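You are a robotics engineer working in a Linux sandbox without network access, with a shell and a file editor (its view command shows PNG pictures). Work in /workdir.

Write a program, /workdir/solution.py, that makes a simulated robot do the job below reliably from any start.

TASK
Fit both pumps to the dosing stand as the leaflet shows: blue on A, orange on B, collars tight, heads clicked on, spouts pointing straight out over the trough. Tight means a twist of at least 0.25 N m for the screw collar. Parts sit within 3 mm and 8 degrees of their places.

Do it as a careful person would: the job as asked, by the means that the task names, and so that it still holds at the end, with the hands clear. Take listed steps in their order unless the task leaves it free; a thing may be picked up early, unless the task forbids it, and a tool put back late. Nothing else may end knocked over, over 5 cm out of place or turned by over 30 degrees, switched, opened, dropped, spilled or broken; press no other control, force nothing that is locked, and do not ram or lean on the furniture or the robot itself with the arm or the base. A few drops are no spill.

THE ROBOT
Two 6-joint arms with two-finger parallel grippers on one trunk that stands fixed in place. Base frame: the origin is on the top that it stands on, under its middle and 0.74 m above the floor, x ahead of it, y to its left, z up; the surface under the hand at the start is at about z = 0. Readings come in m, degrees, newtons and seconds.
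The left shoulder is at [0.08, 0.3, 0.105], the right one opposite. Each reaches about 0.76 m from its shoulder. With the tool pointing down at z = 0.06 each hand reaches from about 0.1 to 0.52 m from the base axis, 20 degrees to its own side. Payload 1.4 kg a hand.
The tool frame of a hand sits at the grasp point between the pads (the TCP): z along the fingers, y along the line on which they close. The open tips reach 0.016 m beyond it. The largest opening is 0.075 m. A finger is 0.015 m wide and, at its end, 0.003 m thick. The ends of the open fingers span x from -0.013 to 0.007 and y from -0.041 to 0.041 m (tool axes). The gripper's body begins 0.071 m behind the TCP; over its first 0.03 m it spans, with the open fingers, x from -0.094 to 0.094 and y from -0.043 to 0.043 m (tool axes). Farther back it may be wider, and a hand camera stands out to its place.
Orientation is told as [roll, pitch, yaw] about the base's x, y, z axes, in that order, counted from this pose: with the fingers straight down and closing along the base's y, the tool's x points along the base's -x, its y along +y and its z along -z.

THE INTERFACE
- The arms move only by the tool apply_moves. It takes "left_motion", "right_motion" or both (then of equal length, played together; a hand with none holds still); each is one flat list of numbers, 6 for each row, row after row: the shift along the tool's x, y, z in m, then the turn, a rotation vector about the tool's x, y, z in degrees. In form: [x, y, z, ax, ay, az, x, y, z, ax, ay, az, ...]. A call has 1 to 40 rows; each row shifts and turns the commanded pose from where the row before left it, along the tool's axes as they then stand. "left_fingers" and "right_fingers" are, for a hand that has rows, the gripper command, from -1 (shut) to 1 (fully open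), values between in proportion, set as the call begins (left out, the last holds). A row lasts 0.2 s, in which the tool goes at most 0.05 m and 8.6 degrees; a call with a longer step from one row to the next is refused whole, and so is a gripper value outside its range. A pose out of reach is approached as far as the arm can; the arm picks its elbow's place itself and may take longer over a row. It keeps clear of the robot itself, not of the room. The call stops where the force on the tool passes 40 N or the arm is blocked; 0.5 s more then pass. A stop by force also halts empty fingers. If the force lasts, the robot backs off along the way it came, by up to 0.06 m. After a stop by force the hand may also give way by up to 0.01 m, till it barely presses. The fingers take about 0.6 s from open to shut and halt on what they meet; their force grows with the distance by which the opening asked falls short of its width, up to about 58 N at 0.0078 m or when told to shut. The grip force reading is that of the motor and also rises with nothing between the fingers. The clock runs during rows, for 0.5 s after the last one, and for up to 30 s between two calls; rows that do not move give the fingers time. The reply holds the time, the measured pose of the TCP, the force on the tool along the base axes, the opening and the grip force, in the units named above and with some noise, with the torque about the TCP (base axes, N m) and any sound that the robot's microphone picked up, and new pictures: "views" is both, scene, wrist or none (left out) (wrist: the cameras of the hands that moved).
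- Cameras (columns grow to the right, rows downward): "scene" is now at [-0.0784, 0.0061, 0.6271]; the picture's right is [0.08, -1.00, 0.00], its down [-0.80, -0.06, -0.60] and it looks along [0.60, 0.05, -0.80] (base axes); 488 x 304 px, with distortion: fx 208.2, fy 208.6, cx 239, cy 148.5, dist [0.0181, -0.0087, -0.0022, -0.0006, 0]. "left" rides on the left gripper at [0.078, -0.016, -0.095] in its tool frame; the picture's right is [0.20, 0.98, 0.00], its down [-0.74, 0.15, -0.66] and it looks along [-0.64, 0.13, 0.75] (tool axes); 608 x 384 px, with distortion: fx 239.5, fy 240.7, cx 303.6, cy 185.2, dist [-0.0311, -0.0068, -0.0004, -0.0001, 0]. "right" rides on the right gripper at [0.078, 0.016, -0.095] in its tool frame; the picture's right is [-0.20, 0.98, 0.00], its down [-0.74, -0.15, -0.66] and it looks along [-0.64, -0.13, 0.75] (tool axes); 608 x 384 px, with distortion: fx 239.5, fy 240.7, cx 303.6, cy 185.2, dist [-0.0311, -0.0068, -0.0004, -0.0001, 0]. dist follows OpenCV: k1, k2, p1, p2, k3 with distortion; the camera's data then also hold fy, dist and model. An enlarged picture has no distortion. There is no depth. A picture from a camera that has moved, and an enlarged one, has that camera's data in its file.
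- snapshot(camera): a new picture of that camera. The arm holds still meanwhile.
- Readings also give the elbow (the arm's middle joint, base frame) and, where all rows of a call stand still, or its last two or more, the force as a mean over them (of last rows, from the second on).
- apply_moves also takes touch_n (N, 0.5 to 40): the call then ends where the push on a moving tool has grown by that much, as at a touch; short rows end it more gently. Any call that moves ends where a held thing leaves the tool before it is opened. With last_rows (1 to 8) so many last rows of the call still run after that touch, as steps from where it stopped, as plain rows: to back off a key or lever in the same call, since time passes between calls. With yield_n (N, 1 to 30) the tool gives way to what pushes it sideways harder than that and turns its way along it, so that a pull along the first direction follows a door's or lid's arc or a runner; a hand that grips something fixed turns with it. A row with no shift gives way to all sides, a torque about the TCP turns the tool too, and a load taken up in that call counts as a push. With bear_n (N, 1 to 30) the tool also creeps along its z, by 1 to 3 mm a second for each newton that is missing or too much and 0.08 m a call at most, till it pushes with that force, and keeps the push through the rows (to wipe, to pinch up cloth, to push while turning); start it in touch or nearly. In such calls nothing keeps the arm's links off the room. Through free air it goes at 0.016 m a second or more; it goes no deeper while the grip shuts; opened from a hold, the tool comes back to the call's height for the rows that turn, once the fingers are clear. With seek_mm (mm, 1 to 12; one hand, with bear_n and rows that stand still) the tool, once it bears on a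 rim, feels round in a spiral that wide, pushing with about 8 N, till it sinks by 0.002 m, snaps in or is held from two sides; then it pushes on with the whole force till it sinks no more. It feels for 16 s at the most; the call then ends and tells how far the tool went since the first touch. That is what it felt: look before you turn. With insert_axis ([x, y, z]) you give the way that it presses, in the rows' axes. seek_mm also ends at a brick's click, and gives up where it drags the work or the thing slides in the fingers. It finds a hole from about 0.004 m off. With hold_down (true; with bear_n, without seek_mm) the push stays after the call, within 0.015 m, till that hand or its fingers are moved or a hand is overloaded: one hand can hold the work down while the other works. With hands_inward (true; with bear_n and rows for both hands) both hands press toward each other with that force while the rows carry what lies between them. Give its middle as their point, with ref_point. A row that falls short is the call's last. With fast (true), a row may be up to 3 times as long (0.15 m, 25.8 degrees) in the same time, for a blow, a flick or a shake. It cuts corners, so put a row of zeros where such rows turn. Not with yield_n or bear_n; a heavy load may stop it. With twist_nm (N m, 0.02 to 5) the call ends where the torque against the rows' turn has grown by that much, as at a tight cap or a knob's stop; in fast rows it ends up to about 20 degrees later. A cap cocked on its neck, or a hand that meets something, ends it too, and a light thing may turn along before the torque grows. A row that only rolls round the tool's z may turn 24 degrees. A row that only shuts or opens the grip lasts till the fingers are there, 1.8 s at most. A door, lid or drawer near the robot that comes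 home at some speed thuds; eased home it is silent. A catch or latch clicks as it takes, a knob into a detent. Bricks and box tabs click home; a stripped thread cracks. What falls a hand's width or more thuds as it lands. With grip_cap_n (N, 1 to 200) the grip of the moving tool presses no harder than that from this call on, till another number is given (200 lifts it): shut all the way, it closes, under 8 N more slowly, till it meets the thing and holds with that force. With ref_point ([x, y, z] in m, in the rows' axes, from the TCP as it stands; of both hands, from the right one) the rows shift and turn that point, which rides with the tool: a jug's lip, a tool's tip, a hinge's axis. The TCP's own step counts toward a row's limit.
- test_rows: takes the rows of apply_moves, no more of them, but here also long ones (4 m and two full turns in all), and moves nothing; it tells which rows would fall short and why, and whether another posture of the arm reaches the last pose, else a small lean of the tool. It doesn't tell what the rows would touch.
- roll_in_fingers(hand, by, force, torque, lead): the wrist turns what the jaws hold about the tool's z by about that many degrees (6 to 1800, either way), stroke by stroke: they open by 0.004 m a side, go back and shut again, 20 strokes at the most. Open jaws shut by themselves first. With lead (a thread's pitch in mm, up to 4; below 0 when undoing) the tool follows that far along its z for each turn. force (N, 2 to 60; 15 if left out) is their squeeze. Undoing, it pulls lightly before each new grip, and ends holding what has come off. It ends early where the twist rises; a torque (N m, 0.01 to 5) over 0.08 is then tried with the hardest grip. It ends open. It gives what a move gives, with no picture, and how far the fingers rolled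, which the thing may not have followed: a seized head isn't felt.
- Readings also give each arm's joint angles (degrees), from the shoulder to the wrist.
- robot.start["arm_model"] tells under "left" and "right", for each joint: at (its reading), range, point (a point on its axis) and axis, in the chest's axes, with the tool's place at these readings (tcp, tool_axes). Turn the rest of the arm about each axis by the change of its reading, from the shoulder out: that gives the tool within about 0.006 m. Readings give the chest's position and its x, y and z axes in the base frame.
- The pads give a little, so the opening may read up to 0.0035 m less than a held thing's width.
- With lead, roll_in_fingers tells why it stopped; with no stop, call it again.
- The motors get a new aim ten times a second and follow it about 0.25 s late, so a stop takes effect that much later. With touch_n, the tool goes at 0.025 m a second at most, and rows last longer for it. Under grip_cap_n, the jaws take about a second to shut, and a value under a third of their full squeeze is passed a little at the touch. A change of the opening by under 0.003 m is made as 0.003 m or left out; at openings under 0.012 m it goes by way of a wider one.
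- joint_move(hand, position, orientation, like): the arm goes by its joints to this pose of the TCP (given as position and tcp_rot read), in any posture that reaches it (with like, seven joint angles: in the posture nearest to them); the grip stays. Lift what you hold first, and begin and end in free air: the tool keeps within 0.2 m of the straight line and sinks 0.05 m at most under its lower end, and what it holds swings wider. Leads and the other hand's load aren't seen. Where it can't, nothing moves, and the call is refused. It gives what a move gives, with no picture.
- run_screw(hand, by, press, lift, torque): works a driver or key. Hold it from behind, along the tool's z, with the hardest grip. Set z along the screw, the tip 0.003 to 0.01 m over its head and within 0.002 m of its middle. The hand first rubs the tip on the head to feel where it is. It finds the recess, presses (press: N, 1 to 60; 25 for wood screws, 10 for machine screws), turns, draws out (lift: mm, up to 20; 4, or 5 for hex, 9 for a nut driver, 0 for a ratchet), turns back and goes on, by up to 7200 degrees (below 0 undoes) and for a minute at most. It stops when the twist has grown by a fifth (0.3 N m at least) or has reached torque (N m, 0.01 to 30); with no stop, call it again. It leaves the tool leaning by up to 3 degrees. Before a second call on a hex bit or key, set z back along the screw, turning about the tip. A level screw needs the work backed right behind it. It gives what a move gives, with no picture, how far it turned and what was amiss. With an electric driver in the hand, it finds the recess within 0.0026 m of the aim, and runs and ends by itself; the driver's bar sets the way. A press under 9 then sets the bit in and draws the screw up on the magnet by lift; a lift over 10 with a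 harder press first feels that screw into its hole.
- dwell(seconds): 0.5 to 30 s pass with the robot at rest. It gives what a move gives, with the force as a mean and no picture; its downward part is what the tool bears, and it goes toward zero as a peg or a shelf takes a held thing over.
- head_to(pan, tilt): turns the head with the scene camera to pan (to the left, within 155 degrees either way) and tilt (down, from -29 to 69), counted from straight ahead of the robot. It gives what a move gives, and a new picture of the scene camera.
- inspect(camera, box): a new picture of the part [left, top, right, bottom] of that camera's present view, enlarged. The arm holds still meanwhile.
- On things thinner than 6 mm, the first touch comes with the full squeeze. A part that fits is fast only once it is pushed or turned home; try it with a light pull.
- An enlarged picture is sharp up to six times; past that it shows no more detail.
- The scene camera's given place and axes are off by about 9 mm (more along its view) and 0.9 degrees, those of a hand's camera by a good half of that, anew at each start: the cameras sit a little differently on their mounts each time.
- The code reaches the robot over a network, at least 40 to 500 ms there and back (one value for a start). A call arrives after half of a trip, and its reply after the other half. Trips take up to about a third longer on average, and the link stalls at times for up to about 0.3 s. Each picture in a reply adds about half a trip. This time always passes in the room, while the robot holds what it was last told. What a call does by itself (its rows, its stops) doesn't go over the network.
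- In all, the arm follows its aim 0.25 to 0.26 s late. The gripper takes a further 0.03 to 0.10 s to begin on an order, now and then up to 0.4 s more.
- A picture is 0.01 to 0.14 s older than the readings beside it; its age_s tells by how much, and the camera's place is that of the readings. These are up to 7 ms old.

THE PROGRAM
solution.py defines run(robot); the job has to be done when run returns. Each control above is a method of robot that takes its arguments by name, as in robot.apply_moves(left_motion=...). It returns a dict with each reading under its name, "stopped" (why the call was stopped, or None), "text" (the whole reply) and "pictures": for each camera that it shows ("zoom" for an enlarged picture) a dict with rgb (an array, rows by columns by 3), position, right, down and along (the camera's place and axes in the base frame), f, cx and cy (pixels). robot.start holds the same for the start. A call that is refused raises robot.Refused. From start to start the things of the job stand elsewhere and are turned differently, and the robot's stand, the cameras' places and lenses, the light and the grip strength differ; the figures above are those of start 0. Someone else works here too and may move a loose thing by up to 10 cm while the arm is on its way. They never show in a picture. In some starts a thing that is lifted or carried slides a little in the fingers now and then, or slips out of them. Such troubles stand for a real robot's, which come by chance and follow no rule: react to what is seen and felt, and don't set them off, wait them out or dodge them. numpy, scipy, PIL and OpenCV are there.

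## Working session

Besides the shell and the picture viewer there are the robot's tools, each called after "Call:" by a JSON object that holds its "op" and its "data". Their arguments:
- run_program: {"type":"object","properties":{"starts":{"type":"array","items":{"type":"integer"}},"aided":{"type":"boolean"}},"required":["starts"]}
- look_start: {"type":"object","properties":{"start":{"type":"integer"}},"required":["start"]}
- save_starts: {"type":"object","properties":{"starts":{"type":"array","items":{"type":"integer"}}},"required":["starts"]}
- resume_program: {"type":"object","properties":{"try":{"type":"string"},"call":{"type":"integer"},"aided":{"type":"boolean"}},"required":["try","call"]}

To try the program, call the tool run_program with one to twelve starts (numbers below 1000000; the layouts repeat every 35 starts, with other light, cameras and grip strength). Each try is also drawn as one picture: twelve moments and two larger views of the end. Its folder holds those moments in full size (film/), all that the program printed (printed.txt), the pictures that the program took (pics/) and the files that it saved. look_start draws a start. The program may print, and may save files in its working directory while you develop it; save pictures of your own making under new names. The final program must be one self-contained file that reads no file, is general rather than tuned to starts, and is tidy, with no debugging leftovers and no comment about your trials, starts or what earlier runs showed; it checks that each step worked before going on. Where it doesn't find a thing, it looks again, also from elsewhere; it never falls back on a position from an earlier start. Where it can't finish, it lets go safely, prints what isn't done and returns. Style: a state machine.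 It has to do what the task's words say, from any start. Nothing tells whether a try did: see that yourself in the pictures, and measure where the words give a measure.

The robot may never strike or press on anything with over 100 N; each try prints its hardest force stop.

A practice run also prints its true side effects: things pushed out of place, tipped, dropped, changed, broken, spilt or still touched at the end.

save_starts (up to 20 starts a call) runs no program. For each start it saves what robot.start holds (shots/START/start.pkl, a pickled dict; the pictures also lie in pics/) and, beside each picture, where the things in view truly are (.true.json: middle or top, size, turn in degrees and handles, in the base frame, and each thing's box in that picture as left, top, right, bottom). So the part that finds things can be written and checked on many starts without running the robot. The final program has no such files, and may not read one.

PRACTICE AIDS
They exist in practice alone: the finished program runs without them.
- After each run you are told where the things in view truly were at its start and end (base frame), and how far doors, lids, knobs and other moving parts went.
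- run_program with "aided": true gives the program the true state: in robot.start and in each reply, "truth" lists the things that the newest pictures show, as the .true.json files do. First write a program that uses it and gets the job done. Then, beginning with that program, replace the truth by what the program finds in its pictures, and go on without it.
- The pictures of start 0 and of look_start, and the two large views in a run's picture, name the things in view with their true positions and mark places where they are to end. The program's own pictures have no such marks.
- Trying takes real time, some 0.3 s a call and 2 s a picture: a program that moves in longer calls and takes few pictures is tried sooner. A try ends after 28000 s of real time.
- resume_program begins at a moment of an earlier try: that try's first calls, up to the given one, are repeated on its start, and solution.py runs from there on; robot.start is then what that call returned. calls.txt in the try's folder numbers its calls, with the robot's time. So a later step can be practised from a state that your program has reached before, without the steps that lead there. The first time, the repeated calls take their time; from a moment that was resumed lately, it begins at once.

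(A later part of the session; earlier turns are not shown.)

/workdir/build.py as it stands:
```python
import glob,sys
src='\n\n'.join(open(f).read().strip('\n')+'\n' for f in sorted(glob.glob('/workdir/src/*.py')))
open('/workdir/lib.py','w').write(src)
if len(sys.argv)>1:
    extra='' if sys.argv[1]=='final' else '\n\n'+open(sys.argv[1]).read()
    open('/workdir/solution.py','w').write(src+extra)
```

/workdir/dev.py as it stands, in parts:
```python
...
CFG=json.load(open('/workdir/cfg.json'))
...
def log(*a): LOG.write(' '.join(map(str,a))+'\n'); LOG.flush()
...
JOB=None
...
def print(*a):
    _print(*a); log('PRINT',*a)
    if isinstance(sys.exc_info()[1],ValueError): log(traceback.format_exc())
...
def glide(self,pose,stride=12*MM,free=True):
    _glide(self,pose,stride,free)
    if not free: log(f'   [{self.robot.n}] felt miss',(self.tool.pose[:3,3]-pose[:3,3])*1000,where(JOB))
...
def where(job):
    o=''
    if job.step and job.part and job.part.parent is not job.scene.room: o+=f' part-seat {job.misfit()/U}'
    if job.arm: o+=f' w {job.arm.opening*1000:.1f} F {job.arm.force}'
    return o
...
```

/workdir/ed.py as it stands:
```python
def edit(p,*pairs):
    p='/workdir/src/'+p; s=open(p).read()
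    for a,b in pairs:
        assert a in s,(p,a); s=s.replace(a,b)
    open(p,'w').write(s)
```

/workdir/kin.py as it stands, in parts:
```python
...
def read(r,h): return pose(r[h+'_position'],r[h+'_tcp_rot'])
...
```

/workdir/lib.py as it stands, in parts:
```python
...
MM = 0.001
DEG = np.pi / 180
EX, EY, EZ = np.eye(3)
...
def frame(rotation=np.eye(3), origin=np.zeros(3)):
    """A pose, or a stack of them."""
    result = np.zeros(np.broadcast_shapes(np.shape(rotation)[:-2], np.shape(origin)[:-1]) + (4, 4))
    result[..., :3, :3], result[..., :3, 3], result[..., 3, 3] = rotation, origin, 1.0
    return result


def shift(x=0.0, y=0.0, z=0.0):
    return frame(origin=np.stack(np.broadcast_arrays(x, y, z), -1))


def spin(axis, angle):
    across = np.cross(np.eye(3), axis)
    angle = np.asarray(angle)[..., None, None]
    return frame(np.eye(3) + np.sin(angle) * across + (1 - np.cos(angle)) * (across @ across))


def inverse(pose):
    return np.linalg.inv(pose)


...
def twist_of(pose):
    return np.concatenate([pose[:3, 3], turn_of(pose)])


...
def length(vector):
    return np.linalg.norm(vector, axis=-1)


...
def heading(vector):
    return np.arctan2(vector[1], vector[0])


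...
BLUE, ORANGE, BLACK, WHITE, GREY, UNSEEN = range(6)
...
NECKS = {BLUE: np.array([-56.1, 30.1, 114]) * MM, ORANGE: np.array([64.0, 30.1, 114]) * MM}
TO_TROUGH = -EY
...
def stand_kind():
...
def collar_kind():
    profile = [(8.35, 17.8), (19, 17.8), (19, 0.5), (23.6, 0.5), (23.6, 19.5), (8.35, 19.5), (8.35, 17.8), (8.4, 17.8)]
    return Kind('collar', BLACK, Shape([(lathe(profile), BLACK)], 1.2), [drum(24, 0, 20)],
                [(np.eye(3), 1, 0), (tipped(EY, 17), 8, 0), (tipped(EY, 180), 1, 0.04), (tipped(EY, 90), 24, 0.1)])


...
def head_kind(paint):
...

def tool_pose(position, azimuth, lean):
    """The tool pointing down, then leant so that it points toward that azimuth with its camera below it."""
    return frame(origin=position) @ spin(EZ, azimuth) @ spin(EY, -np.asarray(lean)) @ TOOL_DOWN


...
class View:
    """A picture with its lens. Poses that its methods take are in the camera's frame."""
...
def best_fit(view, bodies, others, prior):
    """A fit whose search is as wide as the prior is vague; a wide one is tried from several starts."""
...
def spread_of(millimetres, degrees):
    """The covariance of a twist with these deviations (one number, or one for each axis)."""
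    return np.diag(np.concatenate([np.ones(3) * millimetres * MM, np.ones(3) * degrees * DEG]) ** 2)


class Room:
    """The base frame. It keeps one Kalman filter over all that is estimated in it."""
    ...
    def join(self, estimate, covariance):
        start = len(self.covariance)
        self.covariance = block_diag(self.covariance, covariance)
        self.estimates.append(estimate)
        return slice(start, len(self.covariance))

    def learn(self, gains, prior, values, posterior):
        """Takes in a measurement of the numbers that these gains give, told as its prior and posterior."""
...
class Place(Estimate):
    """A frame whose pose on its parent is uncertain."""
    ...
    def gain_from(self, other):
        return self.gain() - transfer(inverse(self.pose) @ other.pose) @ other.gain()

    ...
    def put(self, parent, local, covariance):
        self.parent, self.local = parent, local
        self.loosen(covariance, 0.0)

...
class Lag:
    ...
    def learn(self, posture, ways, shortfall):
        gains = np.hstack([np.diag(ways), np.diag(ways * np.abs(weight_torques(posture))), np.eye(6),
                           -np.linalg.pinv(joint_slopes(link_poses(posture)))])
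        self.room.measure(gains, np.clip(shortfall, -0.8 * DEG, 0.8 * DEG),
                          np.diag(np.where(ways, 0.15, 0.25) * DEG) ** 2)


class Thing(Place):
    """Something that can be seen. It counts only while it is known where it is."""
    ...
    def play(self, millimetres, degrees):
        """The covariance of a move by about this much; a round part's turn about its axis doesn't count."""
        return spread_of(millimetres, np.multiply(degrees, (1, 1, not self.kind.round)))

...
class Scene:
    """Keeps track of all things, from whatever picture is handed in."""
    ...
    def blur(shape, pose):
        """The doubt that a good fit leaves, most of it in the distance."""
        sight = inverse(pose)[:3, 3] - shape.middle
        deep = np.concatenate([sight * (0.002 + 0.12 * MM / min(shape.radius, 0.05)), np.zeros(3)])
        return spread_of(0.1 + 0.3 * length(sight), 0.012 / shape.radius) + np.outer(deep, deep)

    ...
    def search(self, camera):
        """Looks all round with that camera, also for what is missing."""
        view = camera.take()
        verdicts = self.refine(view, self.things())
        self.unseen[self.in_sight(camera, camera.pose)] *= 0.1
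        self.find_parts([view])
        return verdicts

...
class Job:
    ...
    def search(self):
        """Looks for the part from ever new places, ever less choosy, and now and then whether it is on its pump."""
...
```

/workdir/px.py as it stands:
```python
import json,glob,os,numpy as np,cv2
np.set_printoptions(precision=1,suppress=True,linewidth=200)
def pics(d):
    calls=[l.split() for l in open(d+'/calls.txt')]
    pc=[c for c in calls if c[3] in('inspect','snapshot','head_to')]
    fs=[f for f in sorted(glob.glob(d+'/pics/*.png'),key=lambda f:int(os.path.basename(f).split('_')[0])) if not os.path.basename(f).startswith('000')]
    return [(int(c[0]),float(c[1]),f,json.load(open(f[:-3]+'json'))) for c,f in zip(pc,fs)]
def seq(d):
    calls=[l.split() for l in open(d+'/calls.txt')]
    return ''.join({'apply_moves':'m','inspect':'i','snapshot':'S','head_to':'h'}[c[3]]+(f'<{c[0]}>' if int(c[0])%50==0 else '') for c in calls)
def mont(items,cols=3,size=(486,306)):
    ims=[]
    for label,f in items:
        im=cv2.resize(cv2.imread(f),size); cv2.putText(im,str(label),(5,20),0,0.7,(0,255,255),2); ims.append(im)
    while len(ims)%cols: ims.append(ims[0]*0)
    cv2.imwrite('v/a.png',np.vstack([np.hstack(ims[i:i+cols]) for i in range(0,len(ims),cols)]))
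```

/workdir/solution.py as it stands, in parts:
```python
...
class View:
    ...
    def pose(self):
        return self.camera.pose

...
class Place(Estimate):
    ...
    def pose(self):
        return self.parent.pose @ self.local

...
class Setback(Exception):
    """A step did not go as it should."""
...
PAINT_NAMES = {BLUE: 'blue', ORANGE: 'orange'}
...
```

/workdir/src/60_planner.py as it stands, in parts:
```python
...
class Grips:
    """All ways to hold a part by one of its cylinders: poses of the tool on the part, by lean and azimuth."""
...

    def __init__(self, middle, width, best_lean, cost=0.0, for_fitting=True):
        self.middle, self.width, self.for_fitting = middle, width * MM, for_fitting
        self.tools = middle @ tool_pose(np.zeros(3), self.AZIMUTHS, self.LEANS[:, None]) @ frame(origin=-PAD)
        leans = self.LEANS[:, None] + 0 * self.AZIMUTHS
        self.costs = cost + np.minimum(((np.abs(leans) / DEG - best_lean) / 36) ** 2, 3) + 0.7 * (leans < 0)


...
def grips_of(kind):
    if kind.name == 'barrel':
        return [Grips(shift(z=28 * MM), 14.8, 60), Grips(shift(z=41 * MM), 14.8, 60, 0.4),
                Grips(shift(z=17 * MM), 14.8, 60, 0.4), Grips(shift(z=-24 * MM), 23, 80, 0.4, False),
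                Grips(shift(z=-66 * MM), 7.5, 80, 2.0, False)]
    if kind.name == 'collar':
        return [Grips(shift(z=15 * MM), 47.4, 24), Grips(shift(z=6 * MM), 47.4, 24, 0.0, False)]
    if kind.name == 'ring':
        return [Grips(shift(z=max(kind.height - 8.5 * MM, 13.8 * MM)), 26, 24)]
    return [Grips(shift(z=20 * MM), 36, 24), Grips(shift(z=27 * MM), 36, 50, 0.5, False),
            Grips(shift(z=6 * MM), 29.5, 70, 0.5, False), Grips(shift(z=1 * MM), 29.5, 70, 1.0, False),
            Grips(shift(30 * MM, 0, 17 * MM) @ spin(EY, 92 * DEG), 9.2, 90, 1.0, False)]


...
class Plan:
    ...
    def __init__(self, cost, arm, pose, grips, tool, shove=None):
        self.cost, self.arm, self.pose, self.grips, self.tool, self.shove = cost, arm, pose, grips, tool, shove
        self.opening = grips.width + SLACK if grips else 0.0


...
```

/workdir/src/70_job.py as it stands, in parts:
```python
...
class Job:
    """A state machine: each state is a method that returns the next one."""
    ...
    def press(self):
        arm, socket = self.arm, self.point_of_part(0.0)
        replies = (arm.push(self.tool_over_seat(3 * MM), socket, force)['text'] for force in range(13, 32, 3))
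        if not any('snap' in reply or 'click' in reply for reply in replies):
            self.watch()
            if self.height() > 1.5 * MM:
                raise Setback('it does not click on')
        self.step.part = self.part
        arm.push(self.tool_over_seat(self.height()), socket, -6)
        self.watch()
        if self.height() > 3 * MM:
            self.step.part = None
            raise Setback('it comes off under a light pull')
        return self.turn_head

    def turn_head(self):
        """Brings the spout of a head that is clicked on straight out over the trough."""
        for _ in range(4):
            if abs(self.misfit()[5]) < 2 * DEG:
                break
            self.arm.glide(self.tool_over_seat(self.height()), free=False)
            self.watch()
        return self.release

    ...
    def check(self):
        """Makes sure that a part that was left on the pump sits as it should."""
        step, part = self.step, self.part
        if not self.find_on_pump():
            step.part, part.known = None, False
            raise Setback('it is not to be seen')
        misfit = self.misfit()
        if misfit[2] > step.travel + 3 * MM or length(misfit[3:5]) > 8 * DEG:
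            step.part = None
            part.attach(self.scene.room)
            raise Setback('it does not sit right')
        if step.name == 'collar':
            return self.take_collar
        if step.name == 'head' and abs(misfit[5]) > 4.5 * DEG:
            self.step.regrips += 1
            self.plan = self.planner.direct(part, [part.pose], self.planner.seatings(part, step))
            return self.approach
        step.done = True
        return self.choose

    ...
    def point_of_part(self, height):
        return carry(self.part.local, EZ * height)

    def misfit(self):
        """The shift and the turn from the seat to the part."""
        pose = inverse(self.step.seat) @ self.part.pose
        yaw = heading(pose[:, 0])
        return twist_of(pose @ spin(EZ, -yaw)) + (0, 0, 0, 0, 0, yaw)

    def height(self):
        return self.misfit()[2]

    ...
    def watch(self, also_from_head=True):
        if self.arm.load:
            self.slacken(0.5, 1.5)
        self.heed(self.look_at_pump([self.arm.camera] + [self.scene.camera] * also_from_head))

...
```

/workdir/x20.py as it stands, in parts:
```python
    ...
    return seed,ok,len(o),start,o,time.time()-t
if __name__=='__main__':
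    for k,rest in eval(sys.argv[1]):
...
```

```bash
cd /workdir && cat > x30.py <<'EOF'
from off import *
import px
def tilt(d,x,y,yaw):
    P=px.pics('runs/'+d)[-2:]; o=[]
    for paint,p in zip((BLUE,ORANGE),P):
        j=dict(p[3]); j['rgb']=np.array(Image.open(p[2]).convert('RGB')); v=View(j)
        room=Room(); cam=Place(room,v.told,spread_of(np.array([6,6,10]),0.9))
        st=Thing(room,stand_kind(),'s'); st.put(room,shift(x,y)@spin(EZ,yaw*DEG),spread_of(np.array([.5,.5,.1]),np.array([.05,.05,.4])))
        seat=frame(origin=NECKS[paint])@spin(EZ,heading(TO_TROUGH))
        h=Thing(room,head_kind(paint),'h'); h.put(st,seat@shift(z=49.8*MM),spread_of(np.array([1,1,2]),4))
        c=Thing(room,collar_kind(),'c'); c.put(st,seat@shift(z=-13*MM),c.play(1,1))
        T=[st,h,c]; C=inverse(cam.pose); g=np.vstack([t.gain_from(cam) for t in T]); b=[(t.kind.shape,C@t.pose) for t in T]
        pr=g@room.covariance@g.T+block_diag(*[Scene.blur(*k) for k in b])
        f=best_fit(v,b,[],pr); room.learn(g,pr,f.twists,f.covariance)
        o.append(f"{twist_of(inverse(seat@shift(z=49.8*MM))@h.local)/np.array([MM]*3+[DEG]*3)} s{f.support.min():.2f}")
    print(d,*o)
if __name__=='__main__':
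  for a in [('035_start729',.259,.077,-91),('035_start723',.302,-.133,-4),('033_start236',.33,.08,-90),('033_start216',.202,-.019,-12),('035_start728',.282,.028,-99),('035_start724',.287,.038,-19)]: tilt(*a)
EOF
python3 x30.py
```

```text
035_start729 [-0.6  0.5  1.8  1.   8.5  1.7] s0.72 [ 0.2 -0.3  0.6  0.9 -1.6 -0.3] s0.75
035_start723 [-0.3  0.3  0.6 -7.2  4.8 -0. ] s0.78 [ 0.8 -0.   0.8 -1.2  0.1  0.1] s0.70
033_start236 [-0.   0.3  0.4  0.3 -0.8  0.2] s0.69 [ 0.1 -0.   0.4  1.4 -0.8 -0.2] s0.79
033_start216 [ 0.1 -0.1  0.4 -1.4 -0.5 -0.7] s0.85 [-0.   0.2  1.  -0.  -1.8 -0.9] s0.74
035_start728 [-0.1  0.3  0.5 -0.3 -0.5  0. ] s0.67 [ 0.1  0.2  0.5  1.9 -0.5 -0.3] s0.74
035_start724 [ 0.  -0.2 -0.  -1.2 -0.8 -0.7] s0.83 [ 0.  -0.1  0.5 -1.7 -0.5  0.4] s0.68
```

```bash
cd /workdir
cat > x31.py <<'EOF'
from off import *
import px,multiprocessing as mp
L={26:(.33,.08,-90),30:(.277,.084,153),8:(.355,-.027,-88),19:(.275,.023,150),0:(.237,-.02,2),2:(.23,.006,-166),4:(.306,-.005,-157),6:(.202,-.019,-12),11:(.272,-.026,170),13:(.237,-.076,16),15:(.278,-.031,-162),17:(.347,.023,-95),1:(.233,.037,0),3:(.309,.039,-9),5:(.289,-.048,-179),7:(.259,.015,1),9:(.319,-.065,28),10:(.262,-.027,-4),12:(.27,.008,-2),14:(.336,-.032,-90),16:(.334,0,-175),18:(.294,-.146,-161),22:(.305,-.038,172),25:(.197,-.065,-20),20:(.275,-.014,-84),21:(.297,-.021,99),23:(.302,-.133,-4),24:(.287,.038,-19),27:(.243,-.057,2),28:(.282,.028,-99),29:(.267,.073,-94),31:(.33,.08,-90),32:(.33,.08,-90),33:(.301,-.021,-25),34:(.22,-.07,42)}
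def tilt(d):
    x,y,yaw=(.259,.077,-91) if d.endswith('035_start729') else L[int(d.split('start')[1])%35]
    P=[p for p in px.pics(d) if p[3]['position'][2]>.55 and 'zoom' in p[2]][-2:]; o=[]
    for paint,p in zip((BLUE,ORANGE),P):
        j=dict(p[3]); j['rgb']=np.array(Image.open(p[2]).convert('RGB')); v=View(j)
        room=Room(); cam=Place(room,v.told,spread_of(np.array([6,6,10]),0.9))
        st=Thing(room,stand_kind(),'s'); st.put(room,shift(x,y)@spin(EZ,yaw*DEG),spread_of(np.array([.5,.5,.1]),np.array([.05,.05,.4])))
        seat=frame(origin=NECKS[paint])@spin(EZ,heading(TO_TROUGH))
        h=Thing(room,head_kind(paint),'h'); h.put(st,seat@shift(z=49.8*MM),spread_of(np.array([1,1,2]),4))
        c=Thing(room,collar_kind(),'c'); c.put(st,seat@shift(z=-13*MM),c.play(1,1))
        T=[st,h,c]; C=inverse(cam.pose); g=np.vstack([t.gain_from(cam) for t in T]); b=[(t.kind.shape,C@t.pose) for t in T]
        pr=g@room.covariance@g.T+block_diag(*[Scene.blur(*k) for k in b])
        f=best_fit(v,b,[],pr); room.learn(g,pr,f.twists,f.covariance)
        t=twist_of(inverse(seat@shift(z=49.8*MM))@h.local)
        o.append(f"{length(t[3:5])/DEG:.1f}"+(f"(s{f.support[1]:.2f})" if f.support[1]<.65 else '')+(f"[{t[3]/DEG:.0f},{t[4]/DEG:.0f} z{t[2]*1000:.1f}]" if length(t[3:5])>3.5*DEG or abs(t[2])>.0015 else ''))
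    return d[5:].replace('_start',' ')+': '+' '.join(o)
if __name__=='__main__':
    ds=[d for r in sys.argv[1:] for d in sorted(glob.glob(f'runs/{r}_*'))]
    print(' | '.join(mp.Pool(6).map(tilt,ds)))
EOF
OMP_NUM_THREADS=1 timeout 500 python3 x31.py 029 030 033 034 035
```

```text
029 20: 0.9 0.9 | 029 21: 0.6 1.2 | 029 22: 3.2 3.0 | 029 23: 3.5 0.7 | 029 24: 0.6 0.4 | 029 25: 2.1 1.7 | 029 26: 0.2 1.9 | 030 127: 4.5[4,0 z0.8] 3.7[4,1 z0.2] | 030 131: 0.9[-1,-0 z1.6] 1.2 | 030 140: 1.3 1.1 | 030 141: 1.6 3.0 | 030 27: 2.3 3.9[-4,1 z0.6] | 030 28: 0.6 1.8 | 030 29: 0.5 1.8[2,-1 z1.5] | 030 30: 1.4 1.2 | 030 31: 1.1 1.1 | 030 32: 1.4 2.0 | 030 33: 1.4 1.5 | 030 34: 0.4 2.5 | 033 210: 1.6 2.5 | 033 212: 3.2 3.8[4,-1 z-0.1] | 033 214: 4.3[4,-1 z0.3] 3.6[4,-0 z0.1] | 033 216: 1.5 1.8 | 033 218: 0.7 1.5 | 033 221: 3.9[4,1 z0.2] 3.6[3,1 z0.0] | 033 223: 2.2 2.9 | 033 225: 3.3 3.2 | 033 227: 0.9 1.7 | 033 229: 0.8 1.6 | 033 236: 0.8 1.6 | 033 240: 0.7 0.5 | 034 351: 2.9 3.4 | 034 353: 4.1[-4,-2 z-0.2] 1.6 | 034 355: 2.2 3.9[4,0 z0.1] | 034 357: 1.7 3.8[-4,-1 z0.2] | 034 359: 0.3 0.5 | 034 360: 3.3 3.4 | 034 362: 2.1 0.2 | 034 364: 1.1 0.8 | 034 366: 3.9[4,-0 z0.4] 3.9[4,-0 z0.3] | 034 368: 0.5 1.5 | 034 372: 2.6 2.7 | 034 375: 1.6 1.3 | 035 720: 0.8 1.2 | 035 721: 0.6 2.1 | 035 723: 8.6[-7,5 z0.6] 1.2 | 035 724: 1.5 1.8 | 035 727: 0.2[0,0 z-2.1] 2.3 | 035 728: 0.6 2.0 | 035 729: 8.6[1,8 z1.8] 1.8 | 035 731: 0.6[-0,-1 z1.6] 1.6 | 035 732: 1.0[-1,-0 z1.7] 1.2 | 035 733: 1.5 2.0 | 035 734: 0.6 2.0 | 035 98765: 0.7 0.8
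```

```bash
cd /workdir && rm -f v/a.png; python3 - <<'EOF'
from px import *
P=[p for p in pics('runs/035_start723') if 760<=p[0]<=797]
for p in P:
    j=p[3]
    if j['position'][2]<.55: print(p[0],(np.array(j['position'])+np.array(j['along'])*0.125)*1000,np.degrees(np.arcsin([j['along'][2],j['right'][2]])))
mont([(p[0],p[2]) for p in P if 'zoom' in p[2]][:12],3,(486,306))
EOF
```

```text
760 [336.9  56.9  32.9] [ -2.4 -10.4]
768 [337.7  56.   74.6] [ -2.8 -10.3]
770 [252.3 -89.8 209.2] [ -3.1 -10.1]
771 [252.3 -90.  209.3] [ -3.1 -10.1]
775 [249.1 -92.  205.9] [ -2.2 -10.2]
785 [247.4 -92.4 196.1] [-0.  -8.4]
790 [251.  -93.5 193.6] [  0.9 -10.5]
795 [253.7 -93.3 237. ] [  1.  -10.8]
```

View /workdir/v/a.png

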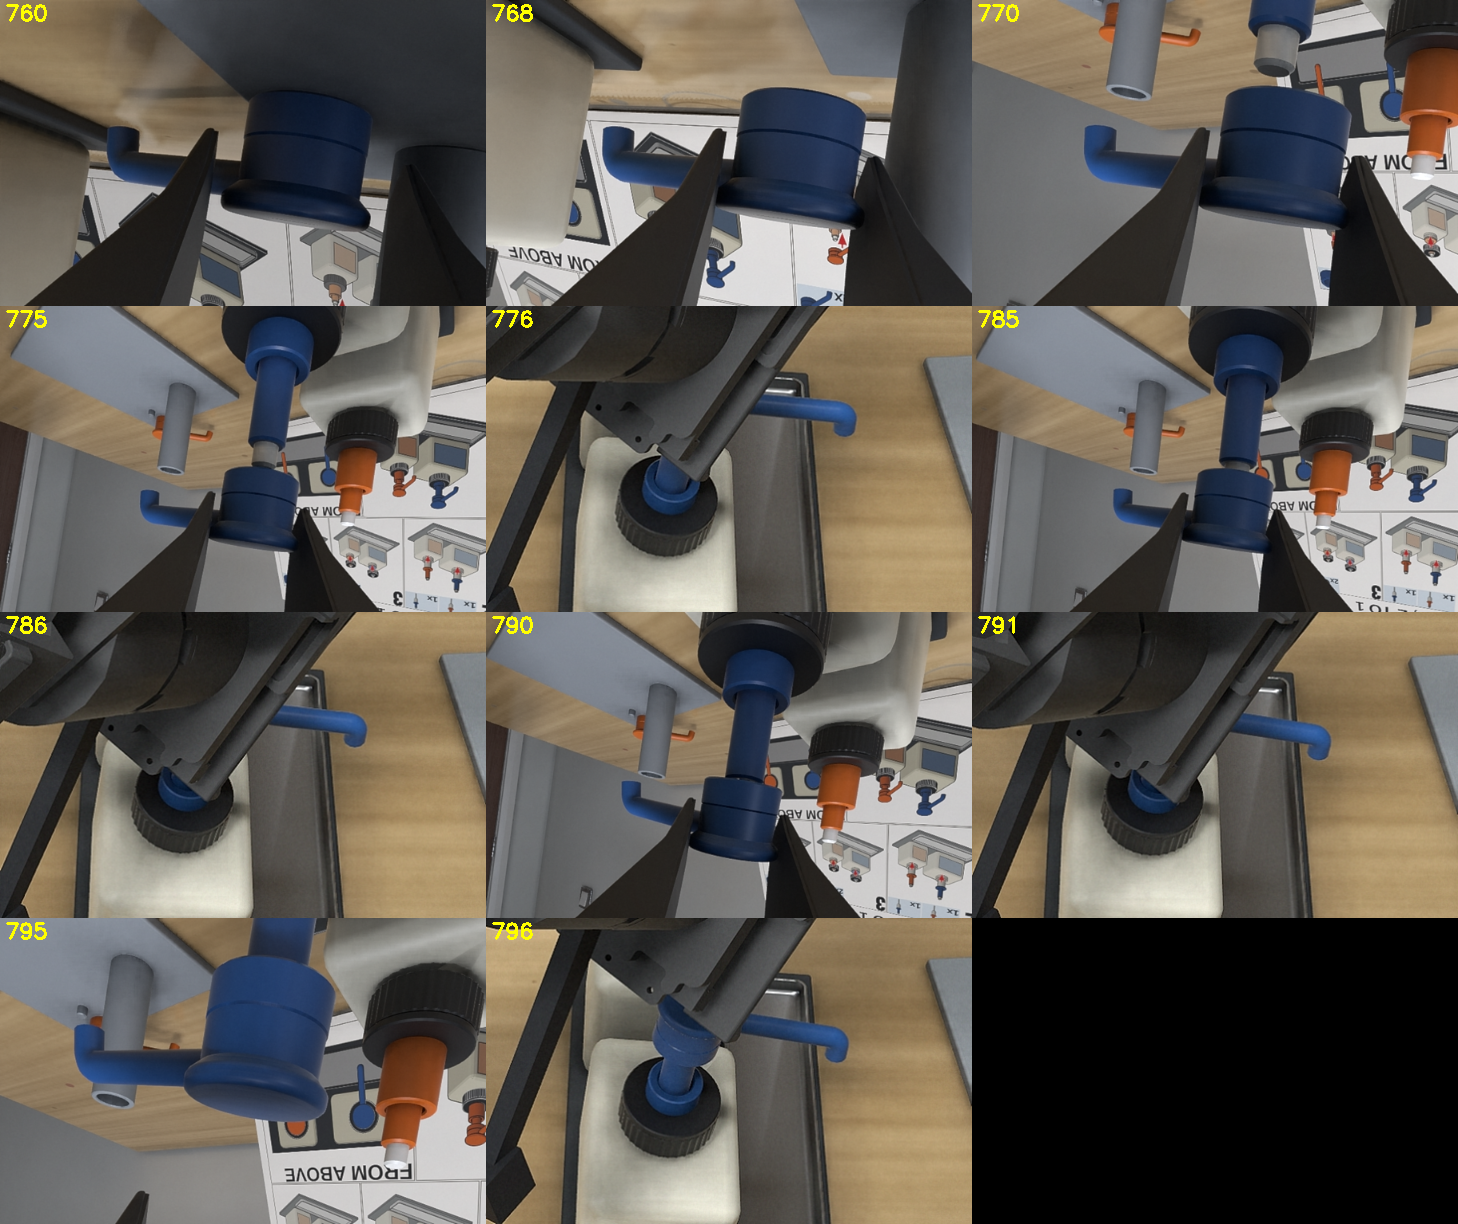

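```bash
cd /workdir && for f in runs/028_start7[25]/log.txt; do echo $f; grep -n -A16 "PRESS the head of the blue" $f | cut -c1-170; done; python3 - <<'EOF'
import glob,re,numpy as np
o=[]
for f in sorted(glob.glob('/workdir/runs/02[4678]_*/log.txt')):
    L=open(f).read().split('\n')
    for i,l in enumerate(L):
        if ' PRESS the head' in l:
            g=lambda l:np.array(re.search(r'part-seat \[(.*?)\]',l).group(1).split(),float)
            try:
                r=next(x for x in L[i:i+40] if ' RELEASE ' in x); c=next(x for x in L[i:i+60] if ' CHOOSE ' in x)
                o.append('%.1f>%.1f>%.1f'%tuple(np.hypot(*g(x)[3:5]) for x in (l,r,c)))
            except Exception: pass
print(' '.join(o))
EOF
```

```text
runs/028_start72/log.txt
335:[485] t=894 cpu=75 PRESS the head of the blue pump part-seat [ 0.3  0.2  6.7  0.2 -0.3 -0.1] w 34.2 F [-1.8  2.4  6.7]
336-   [486] push  part-seat [ 0.5  0.9  4.2 -0.1  0.3 -0.3] w 34.2 F [-0.5  1.6 14.4]
337-   [487] push  part-seat [ 0.   1.6  3.3 -0.1  0.3 -0.3] w 34.2 F [-2.5  3.  15.5]
338-   [488] apply_moves {} heard: snap
339-   [488] push  part-seat [ 0.4  0.8 -0.6  0.  -0.2 -0.2] w 34.2 F [-1.5  2.9 17.6]
340-   [489] push  part-seat [-0.2 -0.6  1.5  0.   0.4  0. ] w 34.2 F [-1.   2.9 -8.9]
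341-   [490] see left f402 ok 8 blue barrel[-1.2 -0.   1.  -0.1  0.4] collar[-1.3 -0.   1.  -0.   0.5] blue ring[-1.2 -0.1  1.  -0.1  0.4]
342-   [491] see scene f1253 ok 6
343-[491] t=902 cpu=75 TURN_HEAD the head of the blue pump part-seat [ 0.4  0.3  1.1  0.5 -0.4  0. ] w 34.2 F [-1.   2.9 -8.9]
344-[491] t=902 cpu=75 RELEASE the head of the blue pump part-seat [ 0.4  0.3  1.1  0.5 -0.4  0. ] w 34.2 F [-1.   2.9 -8.9]
345-   [494] felt miss [1.4 0.  0.9]  part-seat [ 0.  0.  0.  0. -0.  0.] w 46.1 F [-2.3  4.2 -3.6]
346-[494] t=908 cpu=75 CHECK the head of the blue pump part-seat [ 0.  0.  0.  0. -0.  0.] w 46.1 F [-2.3  4.2 -3.6]
347-   [495] see left f523 ok 8 blue barrel[ 1.3 -1.1  0.1  0.  -0.2] collar[ 1.3 -1.1  0.   0.  -0.2] blue ring[ 1.3 -1.1  0.  -0.1 -0.1] blue head[ 1.2 -1.2  0.9 -1.2  
348-   [496] see scene f1253 ok 7
349-[496] t=908 cpu=76 CHOOSE the head of the blue pump part-seat [ 0.1 -0.1  0.9 -1.   0.4 -2. ] w 46.1 F [-2.3  4.2 -3.6]
350-[496] t=908 cpu=76 APPROACH the head of the orange pump w 46.1 F [-2.3  4.2 -3.6]
351-   plan right cost 3.4 at [ 0.  0. 20.] lean 16
runs/028_start75/log.txt
331:[494] t=1030 cpu=79 PRESS the head of the blue pump part-seat [ 0.2 -0.1  6.4  0.7 -0.4 -0. ] w 34.3 F [-5.7  6.3  3.8]
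332-   [495] push  part-seat [-0.2  0.5  4.4  0.   0.4 -0.2] w 34.3 F [-3.3  4.4 12.1]
333-   [496] apply_moves {} heard: snap
334-   [496] push  part-seat [-0.6  0.8 -0.2  0.4 -0.1 -0.3] w 34.3 F [-5.2  6.4 12.8]
335-   [497] push  part-seat [-0.6  0.3  4.7 -0.4  0.4 -0.2] w 34.3 F [ 1.1 -0.3 -6.1]
336-   [498] see left f370 ok 7 blue barrel[-0.8 -0.7  2.4 -0.4  0.2] collar[-0.9 -0.8  2.4 -0.4  0.2] blue ring[-0.8 -0.8  2.4 -0.4  0.2] blue head[ 0.1  0.3  0.   0.9 -
337-   [499] see scene f1243 ok 8
338-[499] t=1040 cpu=79 TURN_HEAD the head of the blue pump part-seat [ 0.4  0.5  1.5  0.6 -0.3  0.5] w 34.3 F [ 1.1 -0.3 -6.1]
339-[499] t=1040 cpu=79 RELEASE the head of the blue pump part-seat [ 0.4  0.5  1.5  0.6 -0.3  0.5] w 34.3 F [ 1.1 -0.3 -6.1]
340-   [502] felt miss [ 0.9 -0.7 -0.4]  part-seat [ 0.  0.  0. -0. -0.  0.] w 46.2 F [-3.8  5.9 -5.1]
341-[502] t=1047 cpu=79 CHECK the head of the blue pump part-seat [ 0.  0.  0. -0. -0.  0.] w 46.2 F [-3.8  5.9 -5.1]
342-   [503] see left f591 ok 6 blue barrel[ 0.6  0.8  0.1  0.2 -0.1] collar[ 0.7  0.9  0.1  0.2 -0.1] blue ring[0.6 0.8 0.2 0.1 0. ] blue head[ 0.5  0.6  0.8 -0.4  1.3]
343-   [504] see scene f1243 ok 8
344-[504] t=1047 cpu=80 CHOOSE the head of the blue pump part-seat [-0.2 -0.1  0.7 -0.6  1.3 -2.6] w 46.2 F [-3.8  5.9 -5.1]
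345-[504] t=1047 cpu=82 APPROACH the head of the orange pump w 46.2 F [-3.8  5.9 -5.1]
346-   plan right cost 4.7 at [0. 0. 1.] lean 72
347-   [508] see right f240 ok 2
0.6>0.1>0.4 0.3>0.2>0.9 0.3>0.4>1.2 0.1>0.4>0.5 1.4>0.3>0.5 1.7>0.8>0.0 0.1>0.2>0.4 0.4>0.4>0.8 0.6>0.1>0.9 0.2>0.3>0.7 0.6>0.4>0.4 0.5>0.5>0.4 1.2>0.3>0.9 1.0>0.4>0.9 0.3>0.5>0.8 0.9>0.7>0.2 0.1>0.4>0.9 0.1>0.3>0.1 0.3>0.3>0.7 0.5>0.2>0.9 0.5>0.4>1.3 0.4>0.6>1.1 0.7>0.3>1.1 0.8>0.7>1.4 0.9>0.5>1.6 0.4>0.2>0.4 0.1>1.0>0.6 2.0>0.6>0.9 0.6>1.0>0.2 0.3>0.1>0.4 0.8>0.8>1.1 0.1>0.0>0.9 0.2>0.6>0.4 0.5>0.1>0.4 0.5>0.6>1.0
```

```bash
cd /workdir && cp -r src src_v3 && python3 - <<'EOF'
from ed import edit
edit('60_planner.py',
("""    def __init__(self, middle, width, best_lean, cost=0.0, for_fitting=True):
        self.middle""","""    def __init__(self, middle, width, best_lean, cost=0.0, for_fitting=True, end_on=0.7):
        \"\"\"Leaning backward costs end_on more, as the hand's camera then looks along the cylinder.\"\"\"
        self.middle"""),
("+ 0.7 * (leans < 0)","+ end_on * (leans < 0)"),
("return [Grips(shift(z=20 * MM), 36, 24), Grips","return [Grips(shift(z=20 * MM), 36, 24, end_on=4.0), Grips"))
edit('70_job.py',
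("""        arm, socket = self.arm, self.point_of_part(0.0)
        replies""","""        arm, socket, resting = self.arm, self.point_of_part(0.0), self.height()
        replies"""),
("""        if self.height() > 3 * MM:
            self.step.part = None
            raise Setback('it comes off""","""        if self.height() > max(resting - MM, 3 * MM):
            self.step.part = None
            raise Setback('it comes off"""),
("""        \"\"\"Brings the spout of a head that is clicked on straight out over the trough.\"\"\"
        for _ in range(4):
            if abs(self.misfit()[5]) < 2 * DEG:""","""        \"\"\"Sets a head that is clicked on upright, with its spout straight out over the trough.\"\"\"
        for _ in range(4):
            if length(self.misfit()[3:]) < 2.2 * DEG:"""),
("        if step.name == 'head' and abs(misfit[5]) > 4.5 * DEG:","        if step.name == 'head' and length(misfit[3:]) > 5 * DEG:"),
)
EOF
cat > p_tilt.py <<'EOF'
START=int(os.getcwd().split('start')[-1].split('_')[0])
paint,VAR=CFG['vars'][str(START)]
if robot.start['time_s']==0:
    job.steps=[s for s in job.steps if s.paint==(BLUE if paint=='b' else ORANGE) and s.name!='ring']; job.step=job.steps[0]
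FIRST={'press':True,'turn':True}
def tr():
    t=JOB.scene.camera.robot.truth; nm=PAINT_NAMES[JOB.step.paint]+' pump head'
    items=t if isinstance(t,list) else t.get('things',t)
    return [str(x)[:110] for x in (items if isinstance(items,list) else items.items()) if nm in str(x)]
_press=Job.press; _turn=Job.turn_head; _tos=Job.tool_over_seat; _check=Job.check
def tilted(self,pose,deg):
    piv=frame(origin=self.step.seat[:3,3]); ax=self.arm.tool.pose[:3,1]
    return piv@spin(ax,deg*DEG)@inverse(piv)@pose
def press(self):
    if FIRST['press'] and VAR[0] in 'AB':
        FIRST['press']=False
        Job.tool_over_seat=lambda s,h,o=(0,0): tilted(s,_tos(s,h,o),float(VAR[1:]))
    try: return _press(self)
    finally: Job.tool_over_seat=_tos
def turn_head(self):
    first=FIRST['turn']; FIRST['turn']=False
    log('   TRUTH',tr())
    if first and VAR[0]=='C':
        self.arm.glide(tilted(self,_tos(self,0),float(VAR[1:])),free=False); self.watch(); log('   shoved',where(self),tr())
    if first and VAR[0] in 'AC': return self.release
    return _turn(self)
def check(self):
    try: return _check(self)
    finally:
        if self.step.name=='head': log('   CHECKED',self.misfit()/U,tr())
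Job.press=press; Job.turn_head=turn_head; Job.check=check
EOF
cat > cfg.json <<'EOF'
{"keep":["choose","press","recover","check"],"patch":"p_tilt.py","wall":1300,"vars":{"729":["b","B8"],"723":["b","A8"],"236":["b","A-8"],"764":["b","C12"],"216":["o","B-8"],"728":["b","A8"],"353":["b","C-12"]}}
EOF
python3 build.py dev.py
```

```text
(no output)
```

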